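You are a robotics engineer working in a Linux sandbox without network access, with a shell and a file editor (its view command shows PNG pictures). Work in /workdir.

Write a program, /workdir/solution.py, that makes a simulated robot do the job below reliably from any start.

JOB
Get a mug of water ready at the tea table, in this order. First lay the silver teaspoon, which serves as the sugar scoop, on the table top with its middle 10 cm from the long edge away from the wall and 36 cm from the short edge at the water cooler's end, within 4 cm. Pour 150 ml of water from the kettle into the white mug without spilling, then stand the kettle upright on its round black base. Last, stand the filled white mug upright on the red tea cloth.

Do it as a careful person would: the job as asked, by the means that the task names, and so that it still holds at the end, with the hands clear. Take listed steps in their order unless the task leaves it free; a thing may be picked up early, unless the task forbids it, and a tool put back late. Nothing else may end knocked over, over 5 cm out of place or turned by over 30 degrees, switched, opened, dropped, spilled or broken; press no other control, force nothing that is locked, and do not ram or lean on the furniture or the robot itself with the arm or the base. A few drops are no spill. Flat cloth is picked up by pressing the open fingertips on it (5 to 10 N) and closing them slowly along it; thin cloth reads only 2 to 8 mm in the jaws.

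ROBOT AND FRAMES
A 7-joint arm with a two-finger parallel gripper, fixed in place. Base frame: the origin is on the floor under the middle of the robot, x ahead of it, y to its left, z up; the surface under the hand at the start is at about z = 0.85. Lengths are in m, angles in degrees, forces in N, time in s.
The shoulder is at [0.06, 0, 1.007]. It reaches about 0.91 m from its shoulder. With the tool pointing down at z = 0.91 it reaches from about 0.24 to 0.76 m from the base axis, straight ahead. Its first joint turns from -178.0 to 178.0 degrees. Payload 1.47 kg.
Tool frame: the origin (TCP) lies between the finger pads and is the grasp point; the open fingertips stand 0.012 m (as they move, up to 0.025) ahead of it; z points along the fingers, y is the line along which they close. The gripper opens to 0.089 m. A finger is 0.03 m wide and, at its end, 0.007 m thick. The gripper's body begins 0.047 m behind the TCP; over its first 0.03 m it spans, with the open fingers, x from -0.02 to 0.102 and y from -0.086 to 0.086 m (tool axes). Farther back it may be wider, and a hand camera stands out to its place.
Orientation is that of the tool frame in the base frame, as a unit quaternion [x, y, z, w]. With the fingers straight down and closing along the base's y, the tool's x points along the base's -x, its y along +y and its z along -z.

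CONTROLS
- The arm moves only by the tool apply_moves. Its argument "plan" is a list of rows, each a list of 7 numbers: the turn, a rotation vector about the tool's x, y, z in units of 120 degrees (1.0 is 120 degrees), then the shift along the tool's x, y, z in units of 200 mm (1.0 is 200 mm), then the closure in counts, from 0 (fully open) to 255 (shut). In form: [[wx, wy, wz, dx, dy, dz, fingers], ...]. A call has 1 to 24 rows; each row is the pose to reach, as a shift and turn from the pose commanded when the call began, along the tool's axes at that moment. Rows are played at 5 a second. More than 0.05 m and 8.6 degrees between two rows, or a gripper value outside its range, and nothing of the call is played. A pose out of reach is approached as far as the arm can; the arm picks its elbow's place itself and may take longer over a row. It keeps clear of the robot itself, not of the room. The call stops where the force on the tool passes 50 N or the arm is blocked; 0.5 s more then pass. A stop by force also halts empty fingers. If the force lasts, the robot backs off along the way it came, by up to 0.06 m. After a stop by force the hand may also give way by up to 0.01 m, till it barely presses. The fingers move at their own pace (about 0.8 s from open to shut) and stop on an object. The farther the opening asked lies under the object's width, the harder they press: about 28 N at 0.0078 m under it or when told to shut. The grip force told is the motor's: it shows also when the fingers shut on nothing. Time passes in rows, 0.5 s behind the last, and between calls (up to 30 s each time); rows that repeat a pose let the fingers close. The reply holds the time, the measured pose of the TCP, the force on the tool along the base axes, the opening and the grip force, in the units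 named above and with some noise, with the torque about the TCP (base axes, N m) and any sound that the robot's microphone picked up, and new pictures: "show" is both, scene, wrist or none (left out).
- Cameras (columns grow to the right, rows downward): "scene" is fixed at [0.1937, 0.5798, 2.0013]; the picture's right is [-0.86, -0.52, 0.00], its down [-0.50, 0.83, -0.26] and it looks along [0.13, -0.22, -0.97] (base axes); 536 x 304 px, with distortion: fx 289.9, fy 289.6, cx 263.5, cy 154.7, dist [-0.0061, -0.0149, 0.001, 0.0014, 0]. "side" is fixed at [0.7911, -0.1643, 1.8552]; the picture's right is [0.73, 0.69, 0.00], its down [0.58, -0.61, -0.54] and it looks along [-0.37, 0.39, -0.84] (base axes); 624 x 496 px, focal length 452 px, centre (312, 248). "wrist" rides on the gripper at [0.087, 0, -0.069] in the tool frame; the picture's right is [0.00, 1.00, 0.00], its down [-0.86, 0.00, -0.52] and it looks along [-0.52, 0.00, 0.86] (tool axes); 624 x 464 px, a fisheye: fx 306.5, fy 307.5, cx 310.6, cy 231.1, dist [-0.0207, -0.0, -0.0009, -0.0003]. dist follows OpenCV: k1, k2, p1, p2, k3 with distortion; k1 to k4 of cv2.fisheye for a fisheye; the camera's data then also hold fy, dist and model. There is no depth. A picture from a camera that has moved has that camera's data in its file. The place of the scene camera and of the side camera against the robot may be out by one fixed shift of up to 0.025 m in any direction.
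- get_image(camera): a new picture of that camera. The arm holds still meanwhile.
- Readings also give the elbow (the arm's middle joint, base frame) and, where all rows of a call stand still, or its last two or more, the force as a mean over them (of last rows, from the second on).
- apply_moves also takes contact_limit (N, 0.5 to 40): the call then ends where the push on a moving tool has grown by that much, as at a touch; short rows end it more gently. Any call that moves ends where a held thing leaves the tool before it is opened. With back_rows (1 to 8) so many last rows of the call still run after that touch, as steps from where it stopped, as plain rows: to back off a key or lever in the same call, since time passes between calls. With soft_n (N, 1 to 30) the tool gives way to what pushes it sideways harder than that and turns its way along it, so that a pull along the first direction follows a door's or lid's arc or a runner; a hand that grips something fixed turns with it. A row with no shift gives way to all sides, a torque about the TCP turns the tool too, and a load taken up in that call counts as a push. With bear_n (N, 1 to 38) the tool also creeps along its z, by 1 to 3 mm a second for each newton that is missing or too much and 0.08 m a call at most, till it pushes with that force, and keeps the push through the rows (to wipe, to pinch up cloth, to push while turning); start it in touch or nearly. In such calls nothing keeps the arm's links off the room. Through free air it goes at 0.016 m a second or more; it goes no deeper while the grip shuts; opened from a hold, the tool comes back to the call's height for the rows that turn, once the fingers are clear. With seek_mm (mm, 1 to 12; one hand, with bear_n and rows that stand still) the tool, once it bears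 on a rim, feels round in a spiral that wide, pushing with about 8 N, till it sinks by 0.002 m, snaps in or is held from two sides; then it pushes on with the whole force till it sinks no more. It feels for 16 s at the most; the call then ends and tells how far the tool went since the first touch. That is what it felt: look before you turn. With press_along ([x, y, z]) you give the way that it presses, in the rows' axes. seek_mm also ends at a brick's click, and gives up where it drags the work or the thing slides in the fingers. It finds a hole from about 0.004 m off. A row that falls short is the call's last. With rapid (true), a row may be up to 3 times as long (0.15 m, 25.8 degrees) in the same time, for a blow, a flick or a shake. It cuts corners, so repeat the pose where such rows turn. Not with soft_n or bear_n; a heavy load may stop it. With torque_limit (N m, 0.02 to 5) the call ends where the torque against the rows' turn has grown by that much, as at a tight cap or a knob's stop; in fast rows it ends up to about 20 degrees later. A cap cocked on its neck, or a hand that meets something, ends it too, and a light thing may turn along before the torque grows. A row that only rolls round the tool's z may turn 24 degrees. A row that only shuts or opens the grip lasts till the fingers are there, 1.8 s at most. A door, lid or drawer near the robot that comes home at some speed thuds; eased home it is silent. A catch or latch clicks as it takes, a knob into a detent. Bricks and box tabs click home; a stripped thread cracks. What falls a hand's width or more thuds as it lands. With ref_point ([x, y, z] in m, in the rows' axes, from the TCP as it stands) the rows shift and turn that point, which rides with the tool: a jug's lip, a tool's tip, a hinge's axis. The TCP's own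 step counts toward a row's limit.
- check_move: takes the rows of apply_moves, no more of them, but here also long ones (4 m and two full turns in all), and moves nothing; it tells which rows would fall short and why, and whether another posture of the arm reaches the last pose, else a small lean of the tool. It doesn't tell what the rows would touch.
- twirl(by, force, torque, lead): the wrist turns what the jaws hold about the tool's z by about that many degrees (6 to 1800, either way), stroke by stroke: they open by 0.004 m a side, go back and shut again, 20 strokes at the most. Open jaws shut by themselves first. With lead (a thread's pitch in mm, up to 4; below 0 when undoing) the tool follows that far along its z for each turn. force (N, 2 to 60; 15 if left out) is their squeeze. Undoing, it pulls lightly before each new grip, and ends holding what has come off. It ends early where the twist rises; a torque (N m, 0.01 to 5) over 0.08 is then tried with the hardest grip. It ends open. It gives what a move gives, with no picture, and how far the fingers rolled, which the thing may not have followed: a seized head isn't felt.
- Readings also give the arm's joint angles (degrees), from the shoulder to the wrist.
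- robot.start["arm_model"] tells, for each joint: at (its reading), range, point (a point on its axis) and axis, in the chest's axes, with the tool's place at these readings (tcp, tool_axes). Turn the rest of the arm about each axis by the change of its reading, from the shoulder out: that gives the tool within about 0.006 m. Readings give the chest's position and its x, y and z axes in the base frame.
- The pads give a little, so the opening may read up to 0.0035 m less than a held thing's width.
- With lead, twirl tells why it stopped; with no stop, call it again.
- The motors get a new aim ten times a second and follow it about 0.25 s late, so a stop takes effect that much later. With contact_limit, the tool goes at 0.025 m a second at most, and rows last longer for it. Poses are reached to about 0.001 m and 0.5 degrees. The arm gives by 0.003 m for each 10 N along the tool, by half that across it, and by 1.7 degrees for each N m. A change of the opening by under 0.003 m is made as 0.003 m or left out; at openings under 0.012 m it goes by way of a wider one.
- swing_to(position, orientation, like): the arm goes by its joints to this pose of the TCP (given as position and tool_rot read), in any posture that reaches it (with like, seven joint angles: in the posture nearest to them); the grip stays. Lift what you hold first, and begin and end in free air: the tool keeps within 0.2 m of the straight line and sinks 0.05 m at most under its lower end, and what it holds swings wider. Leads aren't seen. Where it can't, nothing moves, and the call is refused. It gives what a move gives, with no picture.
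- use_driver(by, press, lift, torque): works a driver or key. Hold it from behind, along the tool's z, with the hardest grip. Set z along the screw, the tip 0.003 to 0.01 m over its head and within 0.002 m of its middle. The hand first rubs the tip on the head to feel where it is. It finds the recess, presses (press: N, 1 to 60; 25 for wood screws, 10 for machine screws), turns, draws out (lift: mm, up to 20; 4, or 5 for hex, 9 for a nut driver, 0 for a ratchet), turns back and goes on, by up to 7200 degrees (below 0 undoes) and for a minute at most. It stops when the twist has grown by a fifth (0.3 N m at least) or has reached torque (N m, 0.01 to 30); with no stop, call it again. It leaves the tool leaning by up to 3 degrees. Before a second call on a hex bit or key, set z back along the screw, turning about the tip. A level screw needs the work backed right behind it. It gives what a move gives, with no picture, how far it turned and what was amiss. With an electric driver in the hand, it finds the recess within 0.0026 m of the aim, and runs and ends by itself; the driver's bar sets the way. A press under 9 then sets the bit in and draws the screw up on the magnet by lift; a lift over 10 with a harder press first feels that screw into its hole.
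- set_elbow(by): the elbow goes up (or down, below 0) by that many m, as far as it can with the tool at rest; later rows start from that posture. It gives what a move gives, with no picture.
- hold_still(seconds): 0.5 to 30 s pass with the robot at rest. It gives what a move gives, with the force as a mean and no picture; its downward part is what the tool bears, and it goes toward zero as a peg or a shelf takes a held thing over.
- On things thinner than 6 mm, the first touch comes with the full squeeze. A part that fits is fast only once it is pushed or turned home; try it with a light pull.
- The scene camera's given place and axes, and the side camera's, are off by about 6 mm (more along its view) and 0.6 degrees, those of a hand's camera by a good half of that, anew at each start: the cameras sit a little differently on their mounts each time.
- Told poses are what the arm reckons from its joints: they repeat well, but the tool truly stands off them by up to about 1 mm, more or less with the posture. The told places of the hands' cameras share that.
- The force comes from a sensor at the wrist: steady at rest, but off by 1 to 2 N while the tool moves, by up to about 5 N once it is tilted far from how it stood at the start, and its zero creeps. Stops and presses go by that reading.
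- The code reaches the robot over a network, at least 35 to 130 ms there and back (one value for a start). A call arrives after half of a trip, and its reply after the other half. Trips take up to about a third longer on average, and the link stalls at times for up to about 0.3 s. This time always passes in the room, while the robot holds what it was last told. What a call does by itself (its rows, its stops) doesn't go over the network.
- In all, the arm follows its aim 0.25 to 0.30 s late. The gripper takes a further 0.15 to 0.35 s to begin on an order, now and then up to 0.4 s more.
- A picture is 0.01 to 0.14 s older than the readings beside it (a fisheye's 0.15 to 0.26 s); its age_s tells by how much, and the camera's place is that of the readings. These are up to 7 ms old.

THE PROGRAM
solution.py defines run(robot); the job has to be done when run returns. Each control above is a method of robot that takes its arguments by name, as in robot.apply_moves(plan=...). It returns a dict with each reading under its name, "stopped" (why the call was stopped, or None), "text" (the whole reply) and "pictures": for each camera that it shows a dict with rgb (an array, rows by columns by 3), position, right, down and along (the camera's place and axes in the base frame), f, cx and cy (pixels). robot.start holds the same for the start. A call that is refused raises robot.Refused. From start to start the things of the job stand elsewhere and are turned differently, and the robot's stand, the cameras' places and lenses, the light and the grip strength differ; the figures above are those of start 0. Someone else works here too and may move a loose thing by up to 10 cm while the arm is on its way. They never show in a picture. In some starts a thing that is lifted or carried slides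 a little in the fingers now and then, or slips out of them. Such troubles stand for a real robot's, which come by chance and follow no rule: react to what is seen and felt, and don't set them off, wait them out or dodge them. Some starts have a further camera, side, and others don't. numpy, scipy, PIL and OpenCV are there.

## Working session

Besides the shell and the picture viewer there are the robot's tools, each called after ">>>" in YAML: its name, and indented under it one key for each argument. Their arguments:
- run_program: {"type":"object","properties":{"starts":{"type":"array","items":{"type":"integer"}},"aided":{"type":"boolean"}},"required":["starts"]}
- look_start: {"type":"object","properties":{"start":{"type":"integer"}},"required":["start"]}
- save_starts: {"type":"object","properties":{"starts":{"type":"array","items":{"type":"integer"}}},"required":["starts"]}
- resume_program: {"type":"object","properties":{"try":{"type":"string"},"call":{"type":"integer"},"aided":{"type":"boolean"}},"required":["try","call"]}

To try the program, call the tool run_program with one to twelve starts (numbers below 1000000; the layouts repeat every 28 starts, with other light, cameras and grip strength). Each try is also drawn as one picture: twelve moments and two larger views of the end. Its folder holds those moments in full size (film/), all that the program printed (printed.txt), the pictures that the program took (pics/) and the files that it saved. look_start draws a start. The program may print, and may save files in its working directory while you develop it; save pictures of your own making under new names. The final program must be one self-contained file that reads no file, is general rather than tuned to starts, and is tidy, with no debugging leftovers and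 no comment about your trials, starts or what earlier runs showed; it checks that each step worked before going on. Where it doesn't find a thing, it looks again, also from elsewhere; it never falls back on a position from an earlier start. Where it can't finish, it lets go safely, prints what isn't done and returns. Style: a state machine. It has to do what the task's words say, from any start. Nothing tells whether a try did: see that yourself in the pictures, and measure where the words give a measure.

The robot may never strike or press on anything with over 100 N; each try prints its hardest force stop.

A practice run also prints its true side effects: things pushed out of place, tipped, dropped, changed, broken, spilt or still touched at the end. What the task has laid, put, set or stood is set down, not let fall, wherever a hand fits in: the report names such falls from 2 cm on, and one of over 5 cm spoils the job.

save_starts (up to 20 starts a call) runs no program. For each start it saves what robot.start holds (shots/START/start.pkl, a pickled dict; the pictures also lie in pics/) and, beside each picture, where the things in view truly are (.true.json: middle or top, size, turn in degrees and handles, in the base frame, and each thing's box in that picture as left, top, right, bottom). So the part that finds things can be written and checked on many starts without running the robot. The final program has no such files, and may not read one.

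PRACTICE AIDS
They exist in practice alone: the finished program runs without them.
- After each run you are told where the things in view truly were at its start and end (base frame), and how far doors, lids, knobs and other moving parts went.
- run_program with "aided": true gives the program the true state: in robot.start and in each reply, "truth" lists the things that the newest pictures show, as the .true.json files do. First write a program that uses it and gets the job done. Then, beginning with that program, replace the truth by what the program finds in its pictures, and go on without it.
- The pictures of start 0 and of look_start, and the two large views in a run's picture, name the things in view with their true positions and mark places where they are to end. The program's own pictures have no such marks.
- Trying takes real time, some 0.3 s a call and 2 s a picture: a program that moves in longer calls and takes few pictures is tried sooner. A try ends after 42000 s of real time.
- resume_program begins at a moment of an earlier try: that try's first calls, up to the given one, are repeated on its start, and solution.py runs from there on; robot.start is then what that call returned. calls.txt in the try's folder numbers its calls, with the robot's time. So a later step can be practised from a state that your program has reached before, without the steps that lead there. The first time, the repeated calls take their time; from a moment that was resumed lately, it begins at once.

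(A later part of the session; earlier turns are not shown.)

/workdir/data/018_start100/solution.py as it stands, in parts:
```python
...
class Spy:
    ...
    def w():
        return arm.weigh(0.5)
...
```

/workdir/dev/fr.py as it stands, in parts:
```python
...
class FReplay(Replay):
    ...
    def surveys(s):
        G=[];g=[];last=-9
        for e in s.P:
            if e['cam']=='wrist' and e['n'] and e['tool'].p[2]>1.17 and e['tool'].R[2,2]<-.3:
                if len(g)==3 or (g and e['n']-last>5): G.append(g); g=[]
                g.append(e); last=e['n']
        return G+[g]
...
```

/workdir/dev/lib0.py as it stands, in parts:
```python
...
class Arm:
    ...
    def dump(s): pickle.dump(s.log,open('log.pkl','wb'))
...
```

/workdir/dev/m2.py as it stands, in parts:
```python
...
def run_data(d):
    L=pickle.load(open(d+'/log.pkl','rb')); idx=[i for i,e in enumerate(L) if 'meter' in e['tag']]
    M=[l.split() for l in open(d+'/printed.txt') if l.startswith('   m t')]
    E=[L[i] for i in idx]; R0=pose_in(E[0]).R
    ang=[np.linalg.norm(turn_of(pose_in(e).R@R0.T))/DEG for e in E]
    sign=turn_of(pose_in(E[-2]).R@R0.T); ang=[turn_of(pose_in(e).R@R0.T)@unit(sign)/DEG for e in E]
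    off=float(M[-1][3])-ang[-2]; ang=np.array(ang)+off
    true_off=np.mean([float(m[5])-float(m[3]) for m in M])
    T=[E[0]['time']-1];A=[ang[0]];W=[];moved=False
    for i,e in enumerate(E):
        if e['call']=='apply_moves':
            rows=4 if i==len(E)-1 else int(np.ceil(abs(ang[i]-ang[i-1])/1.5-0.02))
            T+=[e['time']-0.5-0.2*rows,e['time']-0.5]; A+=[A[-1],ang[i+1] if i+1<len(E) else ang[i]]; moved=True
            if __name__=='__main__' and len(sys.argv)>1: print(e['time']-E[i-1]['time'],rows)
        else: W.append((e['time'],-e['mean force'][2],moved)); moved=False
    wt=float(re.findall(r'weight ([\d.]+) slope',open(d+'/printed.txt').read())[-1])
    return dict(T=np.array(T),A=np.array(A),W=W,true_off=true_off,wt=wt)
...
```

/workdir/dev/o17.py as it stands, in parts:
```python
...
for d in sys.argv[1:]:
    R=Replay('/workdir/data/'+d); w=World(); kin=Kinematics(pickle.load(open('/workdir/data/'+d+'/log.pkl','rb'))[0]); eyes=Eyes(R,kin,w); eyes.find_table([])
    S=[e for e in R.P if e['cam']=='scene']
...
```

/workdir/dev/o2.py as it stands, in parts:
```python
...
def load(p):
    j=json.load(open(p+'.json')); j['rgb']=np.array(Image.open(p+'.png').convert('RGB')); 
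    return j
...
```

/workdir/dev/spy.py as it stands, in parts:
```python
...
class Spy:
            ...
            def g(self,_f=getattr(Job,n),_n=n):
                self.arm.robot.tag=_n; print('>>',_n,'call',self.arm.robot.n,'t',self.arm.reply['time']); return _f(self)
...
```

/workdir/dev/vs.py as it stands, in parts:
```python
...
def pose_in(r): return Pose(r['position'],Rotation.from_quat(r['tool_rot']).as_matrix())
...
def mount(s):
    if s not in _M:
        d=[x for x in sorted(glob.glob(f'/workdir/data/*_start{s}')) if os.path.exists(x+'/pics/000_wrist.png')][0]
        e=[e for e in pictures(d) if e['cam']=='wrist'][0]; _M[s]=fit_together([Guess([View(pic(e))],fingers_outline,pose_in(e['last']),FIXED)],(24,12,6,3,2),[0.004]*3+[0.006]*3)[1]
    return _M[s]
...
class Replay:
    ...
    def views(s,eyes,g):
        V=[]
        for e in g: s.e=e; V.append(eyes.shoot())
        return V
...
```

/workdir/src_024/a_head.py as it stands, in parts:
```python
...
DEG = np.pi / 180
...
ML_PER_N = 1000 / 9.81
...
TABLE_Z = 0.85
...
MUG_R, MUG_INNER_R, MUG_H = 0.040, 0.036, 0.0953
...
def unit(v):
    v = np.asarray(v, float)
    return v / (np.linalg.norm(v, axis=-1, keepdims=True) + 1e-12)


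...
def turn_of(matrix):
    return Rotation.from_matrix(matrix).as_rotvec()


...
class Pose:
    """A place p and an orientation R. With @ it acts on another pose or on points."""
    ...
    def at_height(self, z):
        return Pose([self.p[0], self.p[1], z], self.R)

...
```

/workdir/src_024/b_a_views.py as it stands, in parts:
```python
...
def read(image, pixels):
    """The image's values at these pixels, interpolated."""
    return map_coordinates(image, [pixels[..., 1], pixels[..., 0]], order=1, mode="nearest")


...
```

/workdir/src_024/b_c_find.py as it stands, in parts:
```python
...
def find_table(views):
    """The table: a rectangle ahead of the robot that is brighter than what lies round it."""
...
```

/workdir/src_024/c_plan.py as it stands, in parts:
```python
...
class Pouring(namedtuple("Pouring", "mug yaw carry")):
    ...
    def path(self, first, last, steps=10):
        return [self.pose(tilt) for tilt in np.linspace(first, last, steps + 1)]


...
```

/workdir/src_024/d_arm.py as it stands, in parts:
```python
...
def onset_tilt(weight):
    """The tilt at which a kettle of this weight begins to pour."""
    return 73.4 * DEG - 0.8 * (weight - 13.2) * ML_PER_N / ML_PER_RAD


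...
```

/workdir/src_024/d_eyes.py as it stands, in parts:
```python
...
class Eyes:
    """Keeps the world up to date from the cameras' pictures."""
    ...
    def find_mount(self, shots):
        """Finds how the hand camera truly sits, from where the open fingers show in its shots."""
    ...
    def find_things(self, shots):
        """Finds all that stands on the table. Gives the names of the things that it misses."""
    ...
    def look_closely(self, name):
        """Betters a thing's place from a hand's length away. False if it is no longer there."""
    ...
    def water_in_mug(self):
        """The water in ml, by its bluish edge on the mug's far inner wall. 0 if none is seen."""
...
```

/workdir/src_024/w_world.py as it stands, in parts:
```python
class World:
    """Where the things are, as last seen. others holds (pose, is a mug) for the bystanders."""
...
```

```bash
cd /workdir/dev; export OMP_NUM_THREADS=1 OPENBLAS_NUM_THREADS=1; cat vs.py | head -60; cat > w1.py <<'E'
"""Collects the logged pours with their gauge readings."""
from fr import *
import re
out={}
for d in sorted(glob.glob('/workdir/data/01[89]_*')):
    if not os.path.exists(d+'/log.pkl'): continue
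    L=pickle.load(open(d+'/log.pkl','rb')); E=[e for e in L if 'meter' in e['tag']]
    try:
        R=FReplay(d); w=World(); eyes=Eyes(R,None,w); G=R.surveys(); V=R.views(eyes,G[0]); eyes.find_mount(V); eyes.find_table(V)
        R.scene=[e for e in R.P if e['cam']=='scene'][2]; eyes.find_things(V); g=[]
        for e in R.P:
            if e['cam']=='wrist' and e['n']>E[0]['n'] and e['tool'].R[2,2]<-.99 and abs(e['tool'].p[2]-(TABLE_Z+MUG_H-.022+.1))<.004:
                R.e=e; w.mug=Pose(e['tool'].at_height(TABLE_Z).p); eyes.look_closely('mug'); g.append((e['n'],round(eyes.water_in_mug())))
    except Exception as x: g=[repr(x)]
    txt=open(d+'/printed.txt').read(); M=[l.split() for l in txt.split('\n') if l.startswith('   m t')]
    print(d[-12:],len(E),E and (E[0]['n'],E[-1]['n']),g,re.findall(r'weight ([\d.]+)',txt),flush=True)
    out[d[-12:]]=dict(E=[{k:v for k,v in e.items() if k!='pictures'} for e in E],g=g,M=M,wt=re.findall(r'weight ([\d.]+)',txt))
pickle.dump(out,open('pours.pkl','wb'))
E
python3 w1.py
```

```text
from ds import *
from common import save,load
import sys,time
from scipy.optimize import least_squares
def src(*fs): return ''.join(open(f).read() for f in fs)
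exec(src('/workdir/src/a_head.py','/workdir/src/w_world.py',*sorted(glob.glob('/workdir/src/b_*.py')),'/workdir/src/c_plan.py','/workdir/src/d_arm.py','/workdir/src/d_eyes.py'))
SIFT={s:Pose(x[:3],turn(x[3:])) for s,x in pickle.load(open('/workdir/dev/mounts.pkl','rb')).items()}
def pose_in(r): return Pose(r['position'],Rotation.from_quat(r['tool_rot']).as_matrix())
_s=open('/workdir/dev/spy.py').read(); exec(_s[_s.index('def _tr'):_s.index('class Spy')])
def draw(view,items,sc=2,gamma=0.7):
    im=cv2.resize((255*np.clip(view.rgb/255,0,1)**gamma*(0.55+0.45*view.usable[...,None])).astype(np.uint8),None,fx=sc,fy=sc,interpolation=cv2.INTER_CUBIC)
    for P,col in items:
        for u in view.project(P): cv2.circle(im,tuple(np.round(((u+0.5)*sc-0.5)*16).astype(int).tolist()),14,col,-1,cv2.LINE_AA,4)
    return im
def tile(ims,cols,f='sheet.png'):
    H=max(i.shape[0] for i in ims);W=max(i.shape[1] for i in ims); M=np.zeros((H*((len(ims)+cols-1)//cols),W*cols,3),np.uint8)
    for k,i in enumerate(ims): M[k//cols*H:k//cols*H+i.shape[0],k%cols*W:k%cols*W+i.shape[1]]=i
    save(f,M)
_M={}
def mount(s):
    if s not in _M:
        d=[x for x in sorted(glob.glob(f'/workdir/data/*_start{s}')) if os.path.exists(x+'/pics/000_wrist.png')][0]
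        e=[e for e in pictures(d) if e['cam']=='wrist'][0]; _M[s]=fit_together([Guess([View(pic(e))],fingers_outline,pose_in(e['last']),FIXED)],(24,12,6,3,2),[0.004]*3+[0.006]*3)[1]
    return _M[s]
def mk(o,off,z=None):
    y=o.get('yaw',0)*DEG; c=np.array(o['centre'])-off*heading(y); return Pose.upright(c[0],c[1],y,o['foot_top_z'][0] if z is None else z)
def truth(T,n):
    if n=='kettle': return _kpose(T) if 'kettle lid' in T and T['kettle'].get('tilt',0)>1 or 'kettle lid' in T and T['kettle']['centre'][2]>0.97 else mk(T['kettle'],0.0276)
    if n=='mug': return mk(T['mug'],0.019,TABLE_Z)
    if n=='base': return mk(T['kettle base'],0,TABLE_Z)
    if n=='cloth': return mk(T['tea cloth'],0,TABLE_Z)
    if n=='spoon': return mk(T['teaspoon'],0,0.941 if T['teaspoon']['centre'][2]>0.9 else TABLE_Z)
    if n=='table': t=T['tea table top']; return Pose.upright(*t['top'][:2],t['yaw']*DEG)
def rect(v,pose,ax,x0,x1,y0,y1,res,off=(0,0,0),grid=0.01,gamma=0.6):
    xs=np.arange(x0,x1,res); ys=np.arange(y1,y0,-res); I=np.eye(3)
    P=pose@(np.array(off)+xs[None,:,None]*I[ax[0]]+ys[:,None,None]*I[ax[1]])
    uv=v.project(P).astype(np.float32); im=cv2.remap(v.rgb,uv[...,0],uv[...,1],cv2.INTER_CUBIC); im=(255*np.clip(im/255.,0,1)**gamma).astype(np.uint8)
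    for x in np.arange(np.ceil(x0/grid),x1/grid):
        for y in np.arange(np.ceil(y0/grid),y1/grid):
            c=(int(round((x*grid-x0)/res)),int(round((y1-y*grid)/res))); big=x%5==0 and y%5==0
            cv2.circle(im,c,2 if big else 1,(255,0,0) if big else (0,255,255),-1)
            if big: cv2.putText(im,'%d,%d'%(round(x*grid*1000),round(y*grid*1000)),(c[0]+3,c[1]-3),0,0.35,(255,255,0),1)
    return im
def hand_bodies(tool,opening):
    half,tip=opening/2,0.025-0.013*(opening/FULL_OPENING)**2
    out=[]
    for sd in(-1,1):
        out.append([(x,sd*(half+y),tip+z) for x in(-0.017,0.018) for y,z in((-0.001,-0.001),(0.009,-0.001),(0.014,-0.045),(-0.001,-0.05))])
        out.append([(x,sd*(half+y),tip+z) for x in(-0.017,0.022) for y,z in((0.0,-0.042),(0.02,-0.04),(0.044,-0.062),(0.03,-0.085),(-0.008,-0.085))])
    return [tool@np.array(b) for b in out]
def wview(e,s):
    v=View(pic(e)).remounted(mount(s)); v.usable[405:]=0; return v.without(*hand_bodies(pose_in(e['last']),e['last']['opening']))

def balance(v,table):
    px=v.project(table@grid(0.44,0.2,0.02)); px=px[v.sees(px)]
    v.balance(np.median([read(v.rgb[...,i],px) for i in range(3)],1)); return v

class Replay:
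    """A stand-in arm that serves recorded pictures."""
    def __init__(s,d):
018_start100 17 (49, 65) [(88, 162)] ['13.14']
018_start106 11 (51, 61) [(79, 169)] ['13.26', '4.55']
018_start108 12 (51, 62) [(81, 164), (152, 164)] ['13.47', '4.42']
018_start110 9 (79, 87) [(110, 223), (175, 221), (196, 222)] ['13.54', '11.97', '5.03']
/018_start84 16 (51, 66) [(87, 161)] ['12.72', '4.52']
/018_start85 16 (77, 92) [] ['13.57', '13.31']
/018_start86 14 (51, 64) [] ['12.62']
/018_start91 13 (52, 64) [(84, 161)] ['13.05', '4.36']
/018_start93 20 (51, 70) [(89, 163)] ['13.15']
/018_start96 11 (51, 61) [] ['13.28']
/018_start97 12 (102, 113) [] ['13.75']
019_start114 12 (53, 64) [(129, 139), (130, 139)] ['13.29', '12.03']
019_start119 17 (53, 69) [(89, 165), (90, 163)] ['13.56']
019_start121 19 (54, 72) [(91, 156), (92, 157)] ['12.46']
019_start124 35 (53, 138) [(89, 117), (90, 119), (157, 139)] ['12.94', '11.95']
019_start125 16 (87, 102) [(126, 152), (127, 146)] ['13.32']
019_start127 17 (53, 69) [(92, 144), (93, 139)] ['13.20']
019_start128 17 (51, 67) [(90, 158), (91, 157)] ['12.71']
019_start130 17 (54, 70) [(94, 158), (95, 158)] ['13.64']
019_start132 16 (53, 68) [(87, 146), (88, 146)] ['13.35']
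019_start133 16 (54, 69) [(89, 168), (90, 169)] ['13.41']
019_start136 18 (53, 70) [(89, 146), (90, 145)] ['12.40']
019_start138 16 (85, 100) [(119, 154), (120, 154)] ['13.83', '13.79']
```

```bash
cd /workdir/dev; export OMP_NUM_THREADS=1 OPENBLAS_NUM_THREADS=1; cat > w2.py <<'E'
"""Fits the flow law to the logged pours and their gauge readings."""
from vs import *
P=pickle.load(open('pours.pkl','rb')); D={}
for k,r in P.items():
    E=r['E']; cut=[i for i in range(1,len(E)) if E[i]['n']>E[i-1]['n']+1]; parts=np.split(np.arange(len(E)),cut); mi=0
    for pi,idx in enumerate(parts):
        S=[E[i] for i in idx]; R0=pose_in(S[0]).R; sign=unit(turn_of(pose_in(S[-2]).R@R0.T)); ang=np.array([turn_of(pose_in(e).R@R0.T)@sign/DEG for e in S])
        nh=sum(e['call']=='hold_still' for e in S); M=r['M'][mi:mi+nh]; mi+=nh
        ang+=float(M[0][3])-ang[0]; T=[S[0]['time']-1]; A=[ang[0]]; W=[]; moved=False; ev=[]
        for i,e in enumerate(S):
            if e['call']=='apply_moves':
                rows=4 if i==len(S)-1 else max(1,int(np.ceil(abs(ang[i]-ang[i-1])/1.5-0.02)))
                T+=[e['time']-0.5-0.2*rows,e['time']-0.5]; A+=[A[-1],ang[i+1] if i+1<len(S) else ang[i]]; moved=True; ev.append(('m',e['time'],rows,ang[i]))
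            else: W.append((e['time'],-e['mean force'][2],moved,*e['mean force'][:2],ang[i])); moved=False; ev.append(('w',e['time'],-e['mean force'][2]))
        g=[v for n,v in r['g'] if n>S[-1]['n']][:2]; g=np.mean(g) if g else np.nan
        if pi==1: g-=118
        D[k[-3:].strip('t')+'ab'[pi]]=dict(T=np.array(T),A=np.array(A),W=np.array(W,float),g=g,ev=ev,wt=float(r['wt'][min(pi,len(r['wt'])-1)] if k[-3:]!='138' else r['wt'][-1]),a0=ang[0],true=np.array([float(m[5])-float(m[3]) for m in M]))
def sim(r,G,k,al,th0,lag,dt=0.04):
    t=np.arange(r['T'][0],r['T'][-1]+1.5,dt); a=np.interp(t-lag,r['T'],r['A']); g=0;out=[]
    for x in a:
        p=G*(x-th0)-g; g+=dt*k*(max(p,0)/50)**al; out.append(g)
    return t,np.array(out)
if __name__=='__main__':
    names=[k for k in D if k!='110a']
    def res(x,fix,show=False):
        G,k,al,lag,scale=[fix.get(i,v) for i,v in enumerate(x[:5])]; out=[]
        for s,th in zip(names,x[5:]):
            r=D[s]; t,g=sim(r,G,k,al,th,lag); w=r['W']; gw=np.array([g[(t>a-1.0)&(t<=a)].mean() for a in w[:,0]])
            m=(np.diff(gw)+np.diff(w[:,1])*ML_PER_N); mv=w[1:,2]>0; out+=list(m/np.where(mv,18,2.5))
            if r['g']==r['g']: out.append((g[-1]-scale*r['g'])/5)
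            if show: print(s,'onset %.1f (%+.1f) model %.0f gauge %.0f'%(th,th-onset_tilt(r['wt'])/DEG,g[-1],r['g']),'rest',' '.join('%.0f'%v if not q else '[%.0f]'%v for v,q in zip(m,mv)),'| xy jumps',(np.diff(w[:,3:5],axis=0)[mv]*102).round().astype(int).tolist())
        return np.r_[out,(x[4]-1)/.05,(x[3]-0.25)/0.08,1e-3*x[:3]]
    for fix in({},{2:1.5},{0:28.3,1:.036*50**1.5,2:1.5,3:.22,4:1}):
        o=least_squares(res,np.r_[26,12,1.5,0.3,1,[D[k]['A'].max()-6*(k!='124b')-2*(k=='124b') for k in names]],args=(fix,),loss='soft_l1',diff_step=1e-4); print(fix,o.x[:5].round(2),'cost %.1f'%o.cost)
        if not fix: res(o.x,fix,True)
E
python3 w2.py
```

```text
{} [27.28  7.06  1.75  0.18  0.95] cost 94.8
100a onset 82.2 (+8.6) model 155 gauge 162 rest [-35] -1 [10] 3 [2] -9 [21] 3 [-10] -1 | xy jumps [[-24, 36], [-1, -33], [49, 1], [-28, 17], [-2, -32]]
106a onset 80.2 (+7.0) model 162 gauge 169 rest [-6] -1 [-20] 3 [20] 0 | xy jumps [[7, 1], [-4, 2], [11, -6]]
108a onset 79.3 (+6.7) model 156 gauge 164 rest [2] 2 [-13] -2 [32] -0 -1 | xy jumps [[-27, -18], [2, 9], [12, 5]]
84a onset 82.8 (+8.0) model 155 gauge 161 rest [-12] -0 [11] -3 [-4] -1 [-17] 9 0 4 | xy jumps [[-2, 7], [-3, -9], [-14, 12], [4, 6]]
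85a onset 83.0 (+10.7) model 152 gauge nan rest [14] -2 [6] 4 -1 [-3] -0 [-20] 1 1 | xy jumps [[-14, 58], [34, -42], [-17, 10], [16, -20]]
86a onset 82.9 (+7.8) model 173 gauge nan rest [7] -2 [-5] 8 [6] 5 [11] 2 | xy jumps [[-5, 17], [8, -6], [-4, -5], [-1, 11]]
91a onset 87.9 (+14.0) model 152 gauge 161 rest [-0] 4 [1] -4 [-1] 2 -1 1 | xy jumps [[5, -9], [-16, 9], [19, -3]]
93a onset 79.3 (+5.7) model 156 gauge 163 rest [1] 0 [-9] -0 -4 [3] -1 2 [-4] -1 4 [-1] -5 | xy jumps [[-9, -2], [19, 1], [-4, 23], [-2, -29], [0, -4]]
96a onset 78.9 (+5.7) model 156 gauge nan rest [32] -0 1 [-38] -2 -2 -3 | xy jumps [[40, -7], [6, -38]]
97a onset 79.7 (+7.9) model 160 gauge nan rest [-44] 3 [-51] -2 [-3] 2 -3 | xy jumps [[-7, 2], [4, 5], [-22, -15]]
114a onset 71.7 (-1.5) model 134 gauge 139 rest [-8] -7 -0 1 2 [-6] 2 4 | xy jumps [[5, -9], [-2, 6]]
119a onset 72.3 (-0.1) model 155 gauge 164 rest [-6] 6 1 -1 2 [16] 0 1 -3 -4 [7] -3 | xy jumps [[-7, 17], [16, 5], [7, -4]]
121a onset 76.9 (+1.4) model 149 gauge 156 rest [-25] 3 [1] 3 -4 -0 -6 [-7] 3 -0 6 0 [6] | xy jumps [[-2, -13], [-8, 2], [11, -24], [-9, 0]]
124a onset 75.9 (+1.8) model 114 gauge 118 rest [31] -11 -2 2 3 [-6] 2 -1 1 1 | xy jumps [[9, 30], [-5, 8]]
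124b onset 78.9 (+1.9) model 21 gauge 21 rest [4] -2 [-3] -9 0 0 -1 [12] -1 -1 -1 1 [1] -1 | xy jumps [[11, 14], [-1, 4], [-10, -2], [-2, 10]]
125a onset 73.0 (-0.0) model 143 gauge 149 rest [11] -2 -0 -2 2 [5] 2 -1 -0 -3 [-14] | xy jumps [[-30, -14], [4, 5], [11, 4]]
127a onset 73.2 (-0.2) model 137 gauge 142 rest [-25] -2 -4 -1 5 [6] 4 1 -2 -1 [-9] 1 | xy jumps [[-3, 0], [19, -2], [-4, 12]]
128a onset 74.8 (-0.0) model 150 gauge 158 rest [16] 7 [-30] -0 -1 -1 -2 [-1] -1 3 1 0 | xy jumps [[4, 14], [10, -38], [-1, 20]]
130a onset 71.2 (-0.9) model 150 gauge 158 rest [1] 3 -3 3 -2 [12] -0 -4 5 -5 [-5] 4 | xy jumps [[-20, 13], [-1, -13], [13, -19]]
132a onset 72.2 (-0.7) model 139 gauge 146 rest [12] -1 2 -3 0 [16] 0 2 1 -3 [1] | xy jumps [[6, 2], [-12, -11], [10, 16]]
133a onset 71.3 (-1.5) model 159 gauge 168 rest [-24] 4 2 -1 5 [-5] -3 2 -3 -2 3 -1 | xy jumps [[-1, 15], [8, -4]]
136a onset 76.0 (+0.3) model 139 gauge 146 rest [8] -6 4 -3 -1 [-2] 3 -3 5 2 [-2] 1 1 | xy jumps [[-5, -4], [9, 0], [-4, -5]]
138a onset 70.8 (-0.9) model 145 gauge 154 rest [22] 1 2 -1 -1 [-14] -0 -2 -0 1 [-7] | xy jumps [[23, 17], [-20, 10], [0, -21]]
{2: 1.5} [27.05  9.33 -0.    0.17  0.95] cost 94.9
{0: 28.3, 1: 12.727922061357855, 2: 1.5, 3: 0.22, 4: 1} [-0.   -0.   -0.    0.25  1.  ] cost 101.2/workdir/dev/w2.py:21: RuntimeWarning: overflow encountered in scalar power
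  p=G*(x-th0)-g; g+=dt*k*(max(p,0)/50)**al; out.append(g)
numpy/lib/_function_base_impl.py:1518: RuntimeWarning: invalid value encountered in subtract
  a = op(a[slice1], a[slice2])
```

```bash
cd /workdir; ls; diff -r src src_024 && echo same; wc -l solution.py src/*; grep -n "gauged\|self.poured\|filled\|WANTED\|WATER" src/e_job.py src/d_arm.py src/a_head.py src/w_world.py src/c_plan.py
```

```text
__pycache__
build.sh
data
dev
pics
runs
shots
solution.py
src
src_018
src_019
src_020
src_020pre
src_021
src_024
src_old
start0
same
  2002 solution.py
   166 src/a_head.py
   207 src/b_a_views.py
    99 src/b_b_shapes.py
   186 src/b_c_find.py
   508 src/c_plan.py
   184 src/d_arm.py
   201 src/d_eyes.py
   412 src/e_job.py
    39 src/w_world.py
  4004 total
src/e_job.py:40:        self.poured = self.gauged = self.empty_hand = self.kettle_weight = 0.0
src/e_job.py:58:                 ("the water is not poured", State.TAKE_KETTLE, self.filled),
src/e_job.py:64:    def filled(self):
src/e_job.py:65:        return self.poured > 0.9 * WATER_ML
src/e_job.py:261:        meter, wanted = Meter(tilt, onset, arm.time), 0.98 * WATER_ML - self.poured
src/e_job.py:280:            self.poured += poured
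src/e_job.py:303:            print(f"Done, with about {self.poured:.0f} ml of water in the mug.")
src/e_job.py:343:        choice = self.planner.kettle_grip(not self.filled)
src/e_job.py:347:        return State.SEAT_KETTLE if self.filled else State.POUR
src/e_job.py:367:        return State.SEAT_KETTLE if self.filled else State.RECOVER
src/e_job.py:387:        if water > self.gauged + 4:
src/e_job.py:388:            self.poured = self.gauged = water
src/e_job.py:389:        if not self.filled:
src/d_arm.py:184:        return next((wait for wait in waits if self.poured(now + wait + STOP_LAG) >= wanted), None)
src/a_head.py:31:WATER_ML = 150.0
```

```bash
cd /workdir; cat src/e_job.py
```

```text
# ---------------------------------------------------------------------------------------------
# The job
# ---------------------------------------------------------------------------------------------

class State(Enum):
    SURVEY = auto()
    MAKE_ROOM = auto()
    TAKE_SPOON = auto()
    LAY_SPOON = auto()
    TAKE_KETTLE = auto()
    POUR = auto()
    SEAT_KETTLE = auto()
    TAKE_MUG = auto()
    SET_MUG = auto()
    RECOVER = auto()
    GIVE_UP = auto()
    DONE = auto()


MOST_VISITS = {State.SURVEY: 30, State.RECOVER: 16, State.TAKE_MUG: 10, State.SET_MUG: 10}
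NEEDS = {State.TAKE_SPOON: {"spoon"}, State.TAKE_KETTLE: {"kettle", "mug"}, State.TAKE_MUG: {"mug"}}

# Rounds of three views of the table: a shift along it, a turn of the gaze and the gaze's slopes.
SURVEY_ROUNDS = ((0, 0, (80, 74)), (0.08, -25, (72, 78)), (-0.08, 25, (68, 75)))


class Job:
    """One method for each state. Each does its step, checks it and names the next state."""

    def __init__(self, robot):
        self.arm, self.world, self.kin = Arm(robot), World(), Kinematics(robot.start)
        self.eyes = Eyes(self.arm, self.kin, self.world)
        self.planner = Planner(self.kin, self.world)
        self.troubles, self.visits = (Setback, robot.Refused, ValueError), Counter()
        self.held = self.grip = self.first_grip = None
        self.pouring = self.way_back = self.spare_spots = None
        self.aloft = False
        self.poured = self.gauged = self.empty_hand = self.kettle_weight = 0.0

    def run(self):
        state = State.SURVEY
        while state is not State.DONE:
            self.visits[state] += 1
            if self.visits[state] > MOST_VISITS.get(state, 7):
                state = State.GIVE_UP
            try:
                state = getattr(self, state.name.lower())()
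            except self.troubles as trouble:
                print(f"{state.name}: {trouble}")
                state = State.RECOVER

    def to_do(self):
        """The parts of the job that are still open, in their order, with their first states."""
        world = self.world
        parts = (("the teaspoon is not laid at its place", State.TAKE_SPOON, world.spoon_laid),
                 ("the water is not poured", State.TAKE_KETTLE, self.filled),
                 ("the kettle is not on its base", State.TAKE_KETTLE, world.kettle_seated),
                 ("the mug is not on the tea cloth", State.TAKE_MUG, world.mug_on_cloth))
        return [(words, state) for words, state, done in parts if not done]

    @property
    def filled(self):
        return self.poured > 0.9 * WATER_ML

    @property
    def holding(self):
        return self.arm.width > HANDLING[self.held].widths[0]

    @property
    def carried(self):
        return self.arm.pose @ self.grip.inverse()

    # Moves that the states share.

    def ease_off(self):
        """Shifts the hand, empty or with the kettle, out of a place too tight to plan from."""
        arm = self.arm
        load = placed(self.grip.inverse(), KETTLE_SHELL) if self.held else NO_LOAD
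        pose = self.planner.roomier(arm.pose, arm.posture, arm.width, [self.held], load)
        if pose:
            arm.move([pose], GENTLE)

    def go_to(self, goal):
        """Takes the empty hand to goal. An arm that is twisted or hemmed in swings free first."""
        arm, planner = self.arm, self.planner
        self.ease_off()
        way = planner.way_to(arm.pose, arm.posture, goal, arm.width)
        if way.merit < -0.05:
            untangling = planner.untangling(arm.pose, arm.posture, goal, arm.width).plan
            if untangling:
                path, posture = untangling
                arm.move(path)
                legs = 1 + int(np.abs(posture - arm.posture)[:6].max() / (70 * DEG))
                for q in np.linspace(arm.posture, posture, legs + 1)[1:]:
                    arm.swing(self.kin.tool_at(q), q)
                way = planner.way_to(arm.pose, arm.posture, goal, arm.width)
        if not way.plan:
            raise Setback("there is no free way")
        arm.move(way.plan)

    def look_round(self, shift, swivel, slopes):
        """Shots of the table from above its two ends and its middle."""
        table, shots = self.world.table, []
        near_end = np.copysign(0.25, (table.inverse() @ self.arm.pose.p)[0])
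        for x in (near_end, 0, -near_end):
            pose = self.planner.view(table @ [x + shift, -0.1, 0], np.radians(slopes),
                                     table.yaw + (90 + swivel) * DEG - 1.2 * x)
            if pose:
                self.go_to(pose)
                self.arm.set_opening(FULL_OPENING)
                shots.append(self.eyes.shoot())
        if not shots:
            raise Setback("there is no place to look from")
        return shots

    def approach(self, name, grip):
        """Goes to a hand's length from a thing and makes sure that it is still there."""
        how = HANDLING[name]
        self.arm.set_opening(how.opening)
        self.go_to((getattr(self.world, name) @ grip).backed(how.approach))
        self.arm.raise_elbow()
        if not self.eyes.look_closely(name):
            raise Setback(f"the {name} is not where it was")

    def grasp(self, name, grip):
        """Puts the fingers round the thing ahead and closes them on it."""
        arm, thing, how = self.arm, getattr(self.world, name), HANDLING[name]
        before = (thing @ grip).backed(how.approach)
        arm.move([before], GENTLE)
        if arm.feel(thing @ grip, 4, 0.024) or not self.eyes.between_fingers(name):
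            arm.move([before], GENTLE)
            raise Setback(f"the fingers did not get round the {name}")
        if name == "kettle":
            self.empty_hand = arm.weigh(1)
        self.held, self.grip = name, thing.inverse() @ arm.pose
        self.first_grip, self.way_back = self.grip, [arm.pose]
        arm.set_opening(0)
        if not how.widths[0] < arm.width < how.widths[1]:
            raise Setback(f"the fingers missed the {name}")

    def carry(self, path, pace=GENTLE):
        """Moves the held thing along a path of its own poses."""
        self.arm.move([pose @ self.grip for pose in path], pace)
        if not self.holding:
            raise Setback(f"the {self.held} has left the fingers")

    def watch_kettle(self):
        self.grip = self.eyes.kettle_grip(self.first_grip)

    def keep_kettle_at(self, pose):
        """Looks at the kettle in the hand, and brings it back to this pose if it has slid."""
        for _ in range(3):
            self.watch_kettle()
            lip_off = np.linalg.norm(self.carried @ LIP - pose @ LIP)
            if lip_off < 0.006 and abs(self.carried.tilt - pose.tilt) < 3 * DEG:
                return
            self.carry([pose], SLOW)

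    def lift_kettle(self, grip):
        """Takes the kettle through its loop, raises it upright and weighs it."""
        self.approach("kettle", grip)
        self.grasp("kettle", grip)
        self.grip, self.aloft = sagged(self.grip), True
        self.carry([self.world.kettle.shifted(UP * 0.035)], SLOW)
        self.watch_kettle()
        self.carry([self.world.kettle.at_height(TABLE_Z + LOW_CARRY)])
        self.kettle_weight = self.arm.weigh(1.5) - self.empty_hand
        if self.kettle_weight < 4:
            self.aloft = False
            raise Setback("the kettle did not come up")
        self.watch_kettle()

    def way_for(self, spot):
        """The held thing's way to this spot, if there is one. It is set upright about the grip."""
        start = Pose(R=turn(UP * self.carried.yaw))
        start.p = self.arm.pose.p - start.R @ self.grip.p
        return self.planner.haul(self.held, start, self.grip, self.arm.posture, spot).plan

    def bring(self, spot):
        """Carries the held thing to this spot and leaves it there."""
        self.aloft = True
        way = self.way_for(spot)
        if not way:
            raise Setback(f"there is no way to put the {self.held} down")
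        self.set_down(way)

    def set_down(self, way):
        """Carries the held thing along its way, lowers it till it is borne, and lets go.

        The mug goes low over the table. If it slides down in the fingers, it stays where it lands.
        """
        name, place = self.held, way[-1]
        if name == "mug":
            self.carry(way[:1], SLOW)
            if self.arm.travel([pose @ self.grip for pose in way[1:-1]], GENTLE, contact_limit=3.3):
                place = self.carried.at_height(TABLE_Z)
        else:
            self.carry(way[:-1] + [place.shifted(UP * 0.03)], BRISK if name == "spoon" else GENTLE)
            if name == "kettle":
                self.watch_kettle()
            self.carry([place.shifted(UP * 0.014)], SLOW)
        self.lower(place @ self.grip, 0.012)
        setattr(self.world, name, place)
        self.let_go()

    def lower(self, tool, beyond):
        """Creeps to this tool pose, or so far beyond it, till the held thing is borne."""
        force = max(0.7 * self.kettle_weight, 2.5) if self.held == "kettle" else 2.5
        if not self.arm.feel(tool.shifted(-beyond * UP), force):
            raise Setback(f"nothing bears the {self.held}")
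        if self.held == "kettle" and self.arm.pose.p[2] > tool.p[2] + 0.007:
            raise Setback("the kettle came down on something")

    def let_go(self):
        how = HANDLING[self.held]
        self.arm.set_opening(np.clip(self.arm.width + 0.012, how.opening, FULL_OPENING))
        self.held, self.spare_spots, self.aloft = None, None, False
        self.arm.move([self.arm.pose.backed(how.approach)], GENTLE)

    def stop_pouring(self):
        if self.pouring:
            self.carry(self.pouring.path(self.carried.tilt, 0))
            self.pouring = None
            self.watch_kettle()

    def put_back(self):
        """Frees the hand. What it holds aloft is stood on the table, at a new spot each time."""
        if self.held and not (self.aloft and self.holding):
            self.pouring = None
            self.let_go()
        if not self.held:
            return
        self.stop_pouring()
        if self.held == "kettle":
            self.ease_off()
        self.spare_spots = self.spare_spots or self.planner.spots_near(
            self.world.kettle if self.held == "kettle" else self.carried)
        way = next(filter(None, map(self.way_for, self.spare_spots)), None)
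        if way:
            self.set_down(way)
        else:
            self.retrace()

    def retrace(self):
        """Takes the held thing back by the way that the hand came, down to where it stood."""
        *way, origin = self.way_back
        self.way_back = [origin]
        if way:
            self.arm.move(way, GENTLE)
        self.lower(origin, 0.008)
        self.let_go()

    def meter_out(self, onset):
        """Tilts the kettle step by step, weighing it in between, till the mug has its water.

        It aims a little low, since too little can be topped up and too much cannot be undone.
        """
        arm, pouring, tilt = self.arm, self.pouring, self.carried.tilt
        meter, wanted = Meter(tilt, onset, arm.time), 0.98 * WATER_ML - self.poured
        wait = None
        try:
            while wait is None:
                load = arm.weigh(0.5)
                meter.weighed(arm.time - WEIGHING_TIME / 2, load)
                step = meter.next_step(wanted)
                if step and tilt > STEEPEST_POUR:
                    raise Setback("no more water comes")
                if step:
                    rows = int(np.ceil(step / (1.5 * DEG)))
                    if arm.play([a @ self.grip for a in pouring.path(tilt, tilt + step, rows)[1:]]):
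                        raise Setback("the kettle is held up")
                    tilt, ended = tilt + step, arm.time - SETTLING_TIME
                    meter.tilted(ended - rows * ROW_TIME, ended, self.carried.tilt)
                wait = meter.time_to_stop(wanted, arm.time)
            time.sleep(wait)
        finally:
            poured = meter.poured(arm.time + (wait or 0) + STOP_LAG)
            self.poured += poured
            self.kettle_weight -= poured / ML_PER_N
            arm.play([a @ self.grip for a in pouring.path(tilt, tilt - 12 * DEG, 4)[1:]])

    # The states.

    def survey(self):
        """Finds where everything is now, and so checks the steps that are done."""
        world, eyes = self.world, self.eyes
        if world.table is None:
            eyes.find_table([])
        missing = None
        for viewpoints in SURVEY_ROUNDS:
            shots = self.look_round(*viewpoints)
            if not world.complete:
                eyes.find_mount(shots)
                eyes.find_table(shots)
            missed = eyes.find_things(shots)
            missing = missed if missing is None else missing & missed
            if not missing:
                break
        open_parts = self.to_do()
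        if not open_parts:
            print(f"Done, with about {self.poured:.0f} ml of water in the mug.")
            return State.DONE
        state = open_parts[0][1]
        if not world.complete or missing & NEEDS[state]:
            raise Setback(f"not found: {', '.join(sorted(missing))}")
        return state

    def cramped(self, choice):
        return choice.room < LEAST_ROOM and (not choice.plan or self.visits[State.MAKE_ROOM] < 2)

    def make_room(self):
        """Shifts the kettle, when it is in the spoon's way or its handle is out of reach."""
        shift = self.planner.kettle_shift().plan
        if not shift:
            raise Setback("there is no room to work")
        grip, way = shift
        if grip in LOOP_GRIPS:
            self.lift_kettle(grip)
            self.set_down(way)
        else:
            self.approach("kettle", grip)
            self.grasp("kettle", grip)
            self.carry(way, SLOW)
            self.world.kettle = way[-1]
            self.let_go()
        return State.SURVEY

    def take_spoon(self):
        choice = self.planner.spoon_grip()
        if self.cramped(choice):
            return State.MAKE_ROOM
        self.approach("spoon", choice.plan)
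        self.grasp("spoon", choice.plan)
        return State.LAY_SPOON

    def lay_spoon(self):
        self.bring(self.world.spoon_goal)
        return State.SURVEY

    def take_kettle(self):
        choice = self.planner.kettle_grip(not self.filled)
        if self.cramped(choice):
            return State.MAKE_ROOM
        self.lift_kettle(choice.plan)
        return State.SEAT_KETTLE if self.filled else State.POUR

    def pour(self):
        plan = self.planner.pour(self.world.kettle, self.grip, self.arm.posture).plan
        if not plan:
            raise Setback("there is no room to pour")
        pouring, way = plan
        self.carry(way)
        self.arm.raise_elbow()
        self.way_back[:0] = [pose @ self.grip for pose in reversed(way)]
        self.pouring, onset = pouring, onset_tilt(self.kettle_weight)
        dry = onset - 5 * DEG
        for first, last in ((0, 50 * DEG), (50 * DEG, dry)):
            self.watch_kettle()
            if not self.eyes.seen_from_above("mug", self.carried):
                raise Setback("the mug is not where it was")
            self.carry(pouring.path(first, last))
        self.keep_kettle_at(pouring.pose(dry))
        self.meter_out(onset)
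        self.stop_pouring()
        return State.SEAT_KETTLE if self.filled else State.RECOVER

    def seat_kettle(self):
        if not self.eyes.seen_from_above("base", self.carried):
            raise Setback("the base is not where it was")
        self.arm.raise_elbow()
        self.ease_off()
        self.bring(self.world.seat)
        return State.SURVEY

    def take_mug(self):
        """Takes the mug, unless a look into it shows that it needs topping up.

        A level that has not risen since the last look is not believed.
        """
        choice = self.planner.mug_grip()
        if not choice.plan:
            raise Setback("there is no room to take the mug")
        self.approach("mug", choice.plan)
        water = self.eyes.water_in_mug()
        if water > self.gauged + 4:
            self.poured = self.gauged = water
        if not self.filled:
            return State.SURVEY
        self.grasp("mug", choice.plan)
        return State.SET_MUG

    def set_mug(self):
        self.bring(self.world.cloth.p)
        return State.SURVEY

    def recover(self):
        self.put_back()
        return State.SURVEY

    def give_up(self):
        for _ in range(4):
            with contextlib.suppress(*self.troubles):
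                self.put_back()
        for words, _ in self.to_do():
            print(f"Not done: {words}.")
        return State.DONE


def run(robot):
    Job(robot).run()
```

```bash
cd /workdir; sed -n 100,184p src/d_arm.py; cat src/a_head.py | sed -n 1,80p; grep -n "def gauge" -A60 src/*.py | head -120
```

```text
        return -self.reply["mean force"][2]

    def picture(self, camera):
        return self.robot.get_image(camera=camera)["pictures"][camera]


# ---------------------------------------------------------------------------------------------
# The water
# ---------------------------------------------------------------------------------------------

ML_PER_RAD, WEIR, ONSET_SPREAD = 28.3 / DEG, 0.036, 1.4 * DEG
READING_NOISE_ML, ZERO_CREEP_ML, ZERO_JUMP_ML = 1.8, 1.3, 19.0
MOST_PENDING, LEAD_ML, LEAST_WEIGHINGS = 120.0, 20.0, 5
WEIGHING_TIME, SETTLING_TIME, STOP_LAG = 1.0, 0.28, 0.4


def onset_tilt(weight):
    """The tilt at which a kettle of this weight begins to pour."""
    return 73.4 * DEG - 0.8 * (weight - 13.2) * ML_PER_N / ML_PER_RAD


class Meter:
    """Reckons the water poured, with a cloud of guesses that the weighings thin out.

    Tilting lifts water above the lip. This pending water runs out as over a weir, at a rate of
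    WEIR * pending ** 1.5. Each guess also tracks the sensor's zero, which creeps at rest and jumps
    with every move. Amounts are in ml.
    """

    def __init__(self, tilt, onset, now):
        self.tilt, self.time, self.weighings = tilt, now, LEAST_WEIGHINGS
        self.random = np.random.default_rng(0)
        gain, weir, late = self.random.standard_normal((3, 20000))
        self.gain, self.weir = ML_PER_RAD * (1 + 0.04 * gain), WEIR * np.exp(0.12 * weir)
        self.pending = self.gain * (tilt - onset - ONSET_SPREAD * late)
        self.gone, self.zero = np.zeros((2, len(gain)))
        self.zero_variance = 1e8

    def outflow(self, now):
        """The water that runs out from the last event until now."""
        pending = np.maximum(self.pending, 0)
        return pending - pending / (1 + self.weir * np.sqrt(pending) * (now - self.time) / 2) ** 2

    def poured(self, now):
        return np.mean(self.gone + self.outflow(now))

    def wait(self, now):
        out = self.outflow(now)
        self.pending, self.gone, self.time = self.pending - out, self.gone + out, now

    def tilted(self, began, ended, tilt):
        for now in began + (ended - began) * np.arange(1, 12, 2) / 12:
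            self.wait(now)
            self.pending += self.gain * (tilt - self.tilt) / 6
        self.pending += 2 * self.random.standard_t(2, len(self.gain))
        self.zero_variance += ZERO_JUMP_ML ** 2
        self.tilt, self.weighings = tilt, 0

    def weighed(self, now, load):
        self.wait(now)
        miss = load * ML_PER_N + self.gone - self.zero
        variance = self.zero_variance + READING_NOISE_ML ** 2
        trust = self.zero_variance / variance
        self.zero += trust * miss
        self.zero_variance = trust * READING_NOISE_ML ** 2 + ZERO_CREEP_ML ** 2
        odds = (1 + miss ** 2 / variance / 6) ** -3.5
        keep = self.random.choice(len(odds), len(odds), p=odds / odds.sum())
        self.gain, self.weir, self.pending, self.gone, self.zero = (
            part[keep] for part in (self.gain, self.weir, self.pending, self.gone, self.zero))
        self.pending += 0.3 * self.random.standard_t(2, len(keep))
        self.weighings += 1

    def next_step(self, wanted):
        """How much farther to tilt now, for a gentle stream that ends at the wanted amount."""
        lacking = wanted + LEAD_ML - np.mean(self.gone + self.pending)
        most = min(MOST_PENDING, wanted + LEAD_ML)
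        safe = most - np.percentile(self.pending, 95)
        settled = self.weighings >= (LEAST_WEIGHINGS if self.pending.mean() >= 0 else 2)
        worth_it = lacking > LEAD_ML / 2 and safe > min(lacking, 0.45 * most)
        return min(lacking, safe) / ML_PER_RAD if settled and worth_it else 0.0

    def time_to_stop(self, wanted, now):
        """In how many seconds to tilt back, or None if there is time for another weighing."""
        waits = np.arange(0, WEIGHING_TIME + 0.25, 0.1)
        return next((wait for wait in waits if self.poured(now + wait + STOP_LAG) >= wanted), None)
"""Get a mug of water ready at the tea table.

A state machine lays the teaspoon down, pours 150 ml from the kettle into the white mug, stands
the kettle on its base and stands the mug on the tea cloth.

Things are found by fitting their outlines in the hand camera's pictures. Moves are chosen from
candidates that are checked for reach and for clearance. The kettle is too heavy for a plain pinch
of its handle, so it is taken from the side, with one finger through the loop. The water is
metered by weight and then checked by its level in the mug.

Units are m, rad, N and s. Points are in the robot's base frame unless said otherwise.
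"""
import contextlib
import copy
import itertools
import time
from collections import Counter, namedtuple
from enum import Enum, auto

import cv2
import numpy as np
from scipy.interpolate import PchipInterpolator
from scipy.ndimage import map_coordinates
from scipy.spatial.transform import Rotation, Slerp

DEG = np.pi / 180
UP = np.array([0.0, 0.0, 1.0])

# The job.
SPOON_FROM_FRONT, SPOON_FROM_COOLER = 0.10, 0.36
WATER_ML = 150.0
ML_PER_N = 1000 / 9.81

# The furniture, in the table's frame: x away from the cooler, y toward the wall.
TABLE_Z = 0.85
TABLE_HALF = np.array([0.46, 0.225])
WALL_Y, BOARD_Y, BOARD_Z = 0.244, 0.230, 0.27
COOLER_X, COOLER_Y = -0.50, -0.10

# The things, each in its own frame: the origin under its middle, x toward its handle or bowl.
MUG_R, MUG_INNER_R, MUG_H = 0.040, 0.036, 0.0953
MUG_BORE_R, MUG_FLOOR = 0.035, 0.0052
JAR_R, JAR_H = 0.054, 0.175
BASE_R, BASE_H, BASE_SEAT = 0.089, 0.0245, 0.016
KETTLE_R, FOOT_H, LID_R, LID_H = 0.0775, 0.019, 0.058, 0.199
CONE_R, CONE_TAPER = 0.0802, 0.11
HANDLE_R, COLLAR_R, COLLAR_AT = 0.0114, 0.0105, np.array([0.0574, 0, 0.179])
HANDLE_KNOTS = np.array([(x, 0, z) for x, z in (
    (0.066, 0.1792), (0.092, 0.1811), (0.1022, 0.179), (0.1133, 0.170), (0.118, 0.157),
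    (0.1206, 0.121), (0.123, 0.077), (0.1173, 0.057), (0.1057, 0.0476), (0.089, 0.043))])
BAR = np.array([-np.sin(3 * DEG), 0, np.cos(3 * DEG)])
LIP, KETTLE_MIDDLE = np.array([-0.082, 0.0, 0.196]), np.array([0, 0, 0.07])
SPOON_BOWL, SPOON_SAG = np.array([0.0485, 0, 0]), 0.004
CLOTH_AREA = 0.038

# The robot's own column, with a margin, and the mast on its stand.
COLUMN_R, MAST_R, MAST_AT = 0.14, 0.012, np.array([-0.10, 0.16])

# The hand, in the tool's frame.
FULL_OPENING, FINGER_WIDTH = 0.089, 0.030
CAMERA_AT = np.array([0.087, 0.0, -0.069])
CAMERA_TILT = 31.1 * DEG


class Setback(Exception):
    """A step did not work out."""


# ---------------------------------------------------------------------------------------------
# Geometry
# ---------------------------------------------------------------------------------------------

def unit(v):
    v = np.asarray(v, float)
    return v / (np.linalg.norm(v, axis=-1, keepdims=True) + 1e-12)


def wrap(angle):
    return (angle + np.pi) % (2 * np.pi) - np.pi
```

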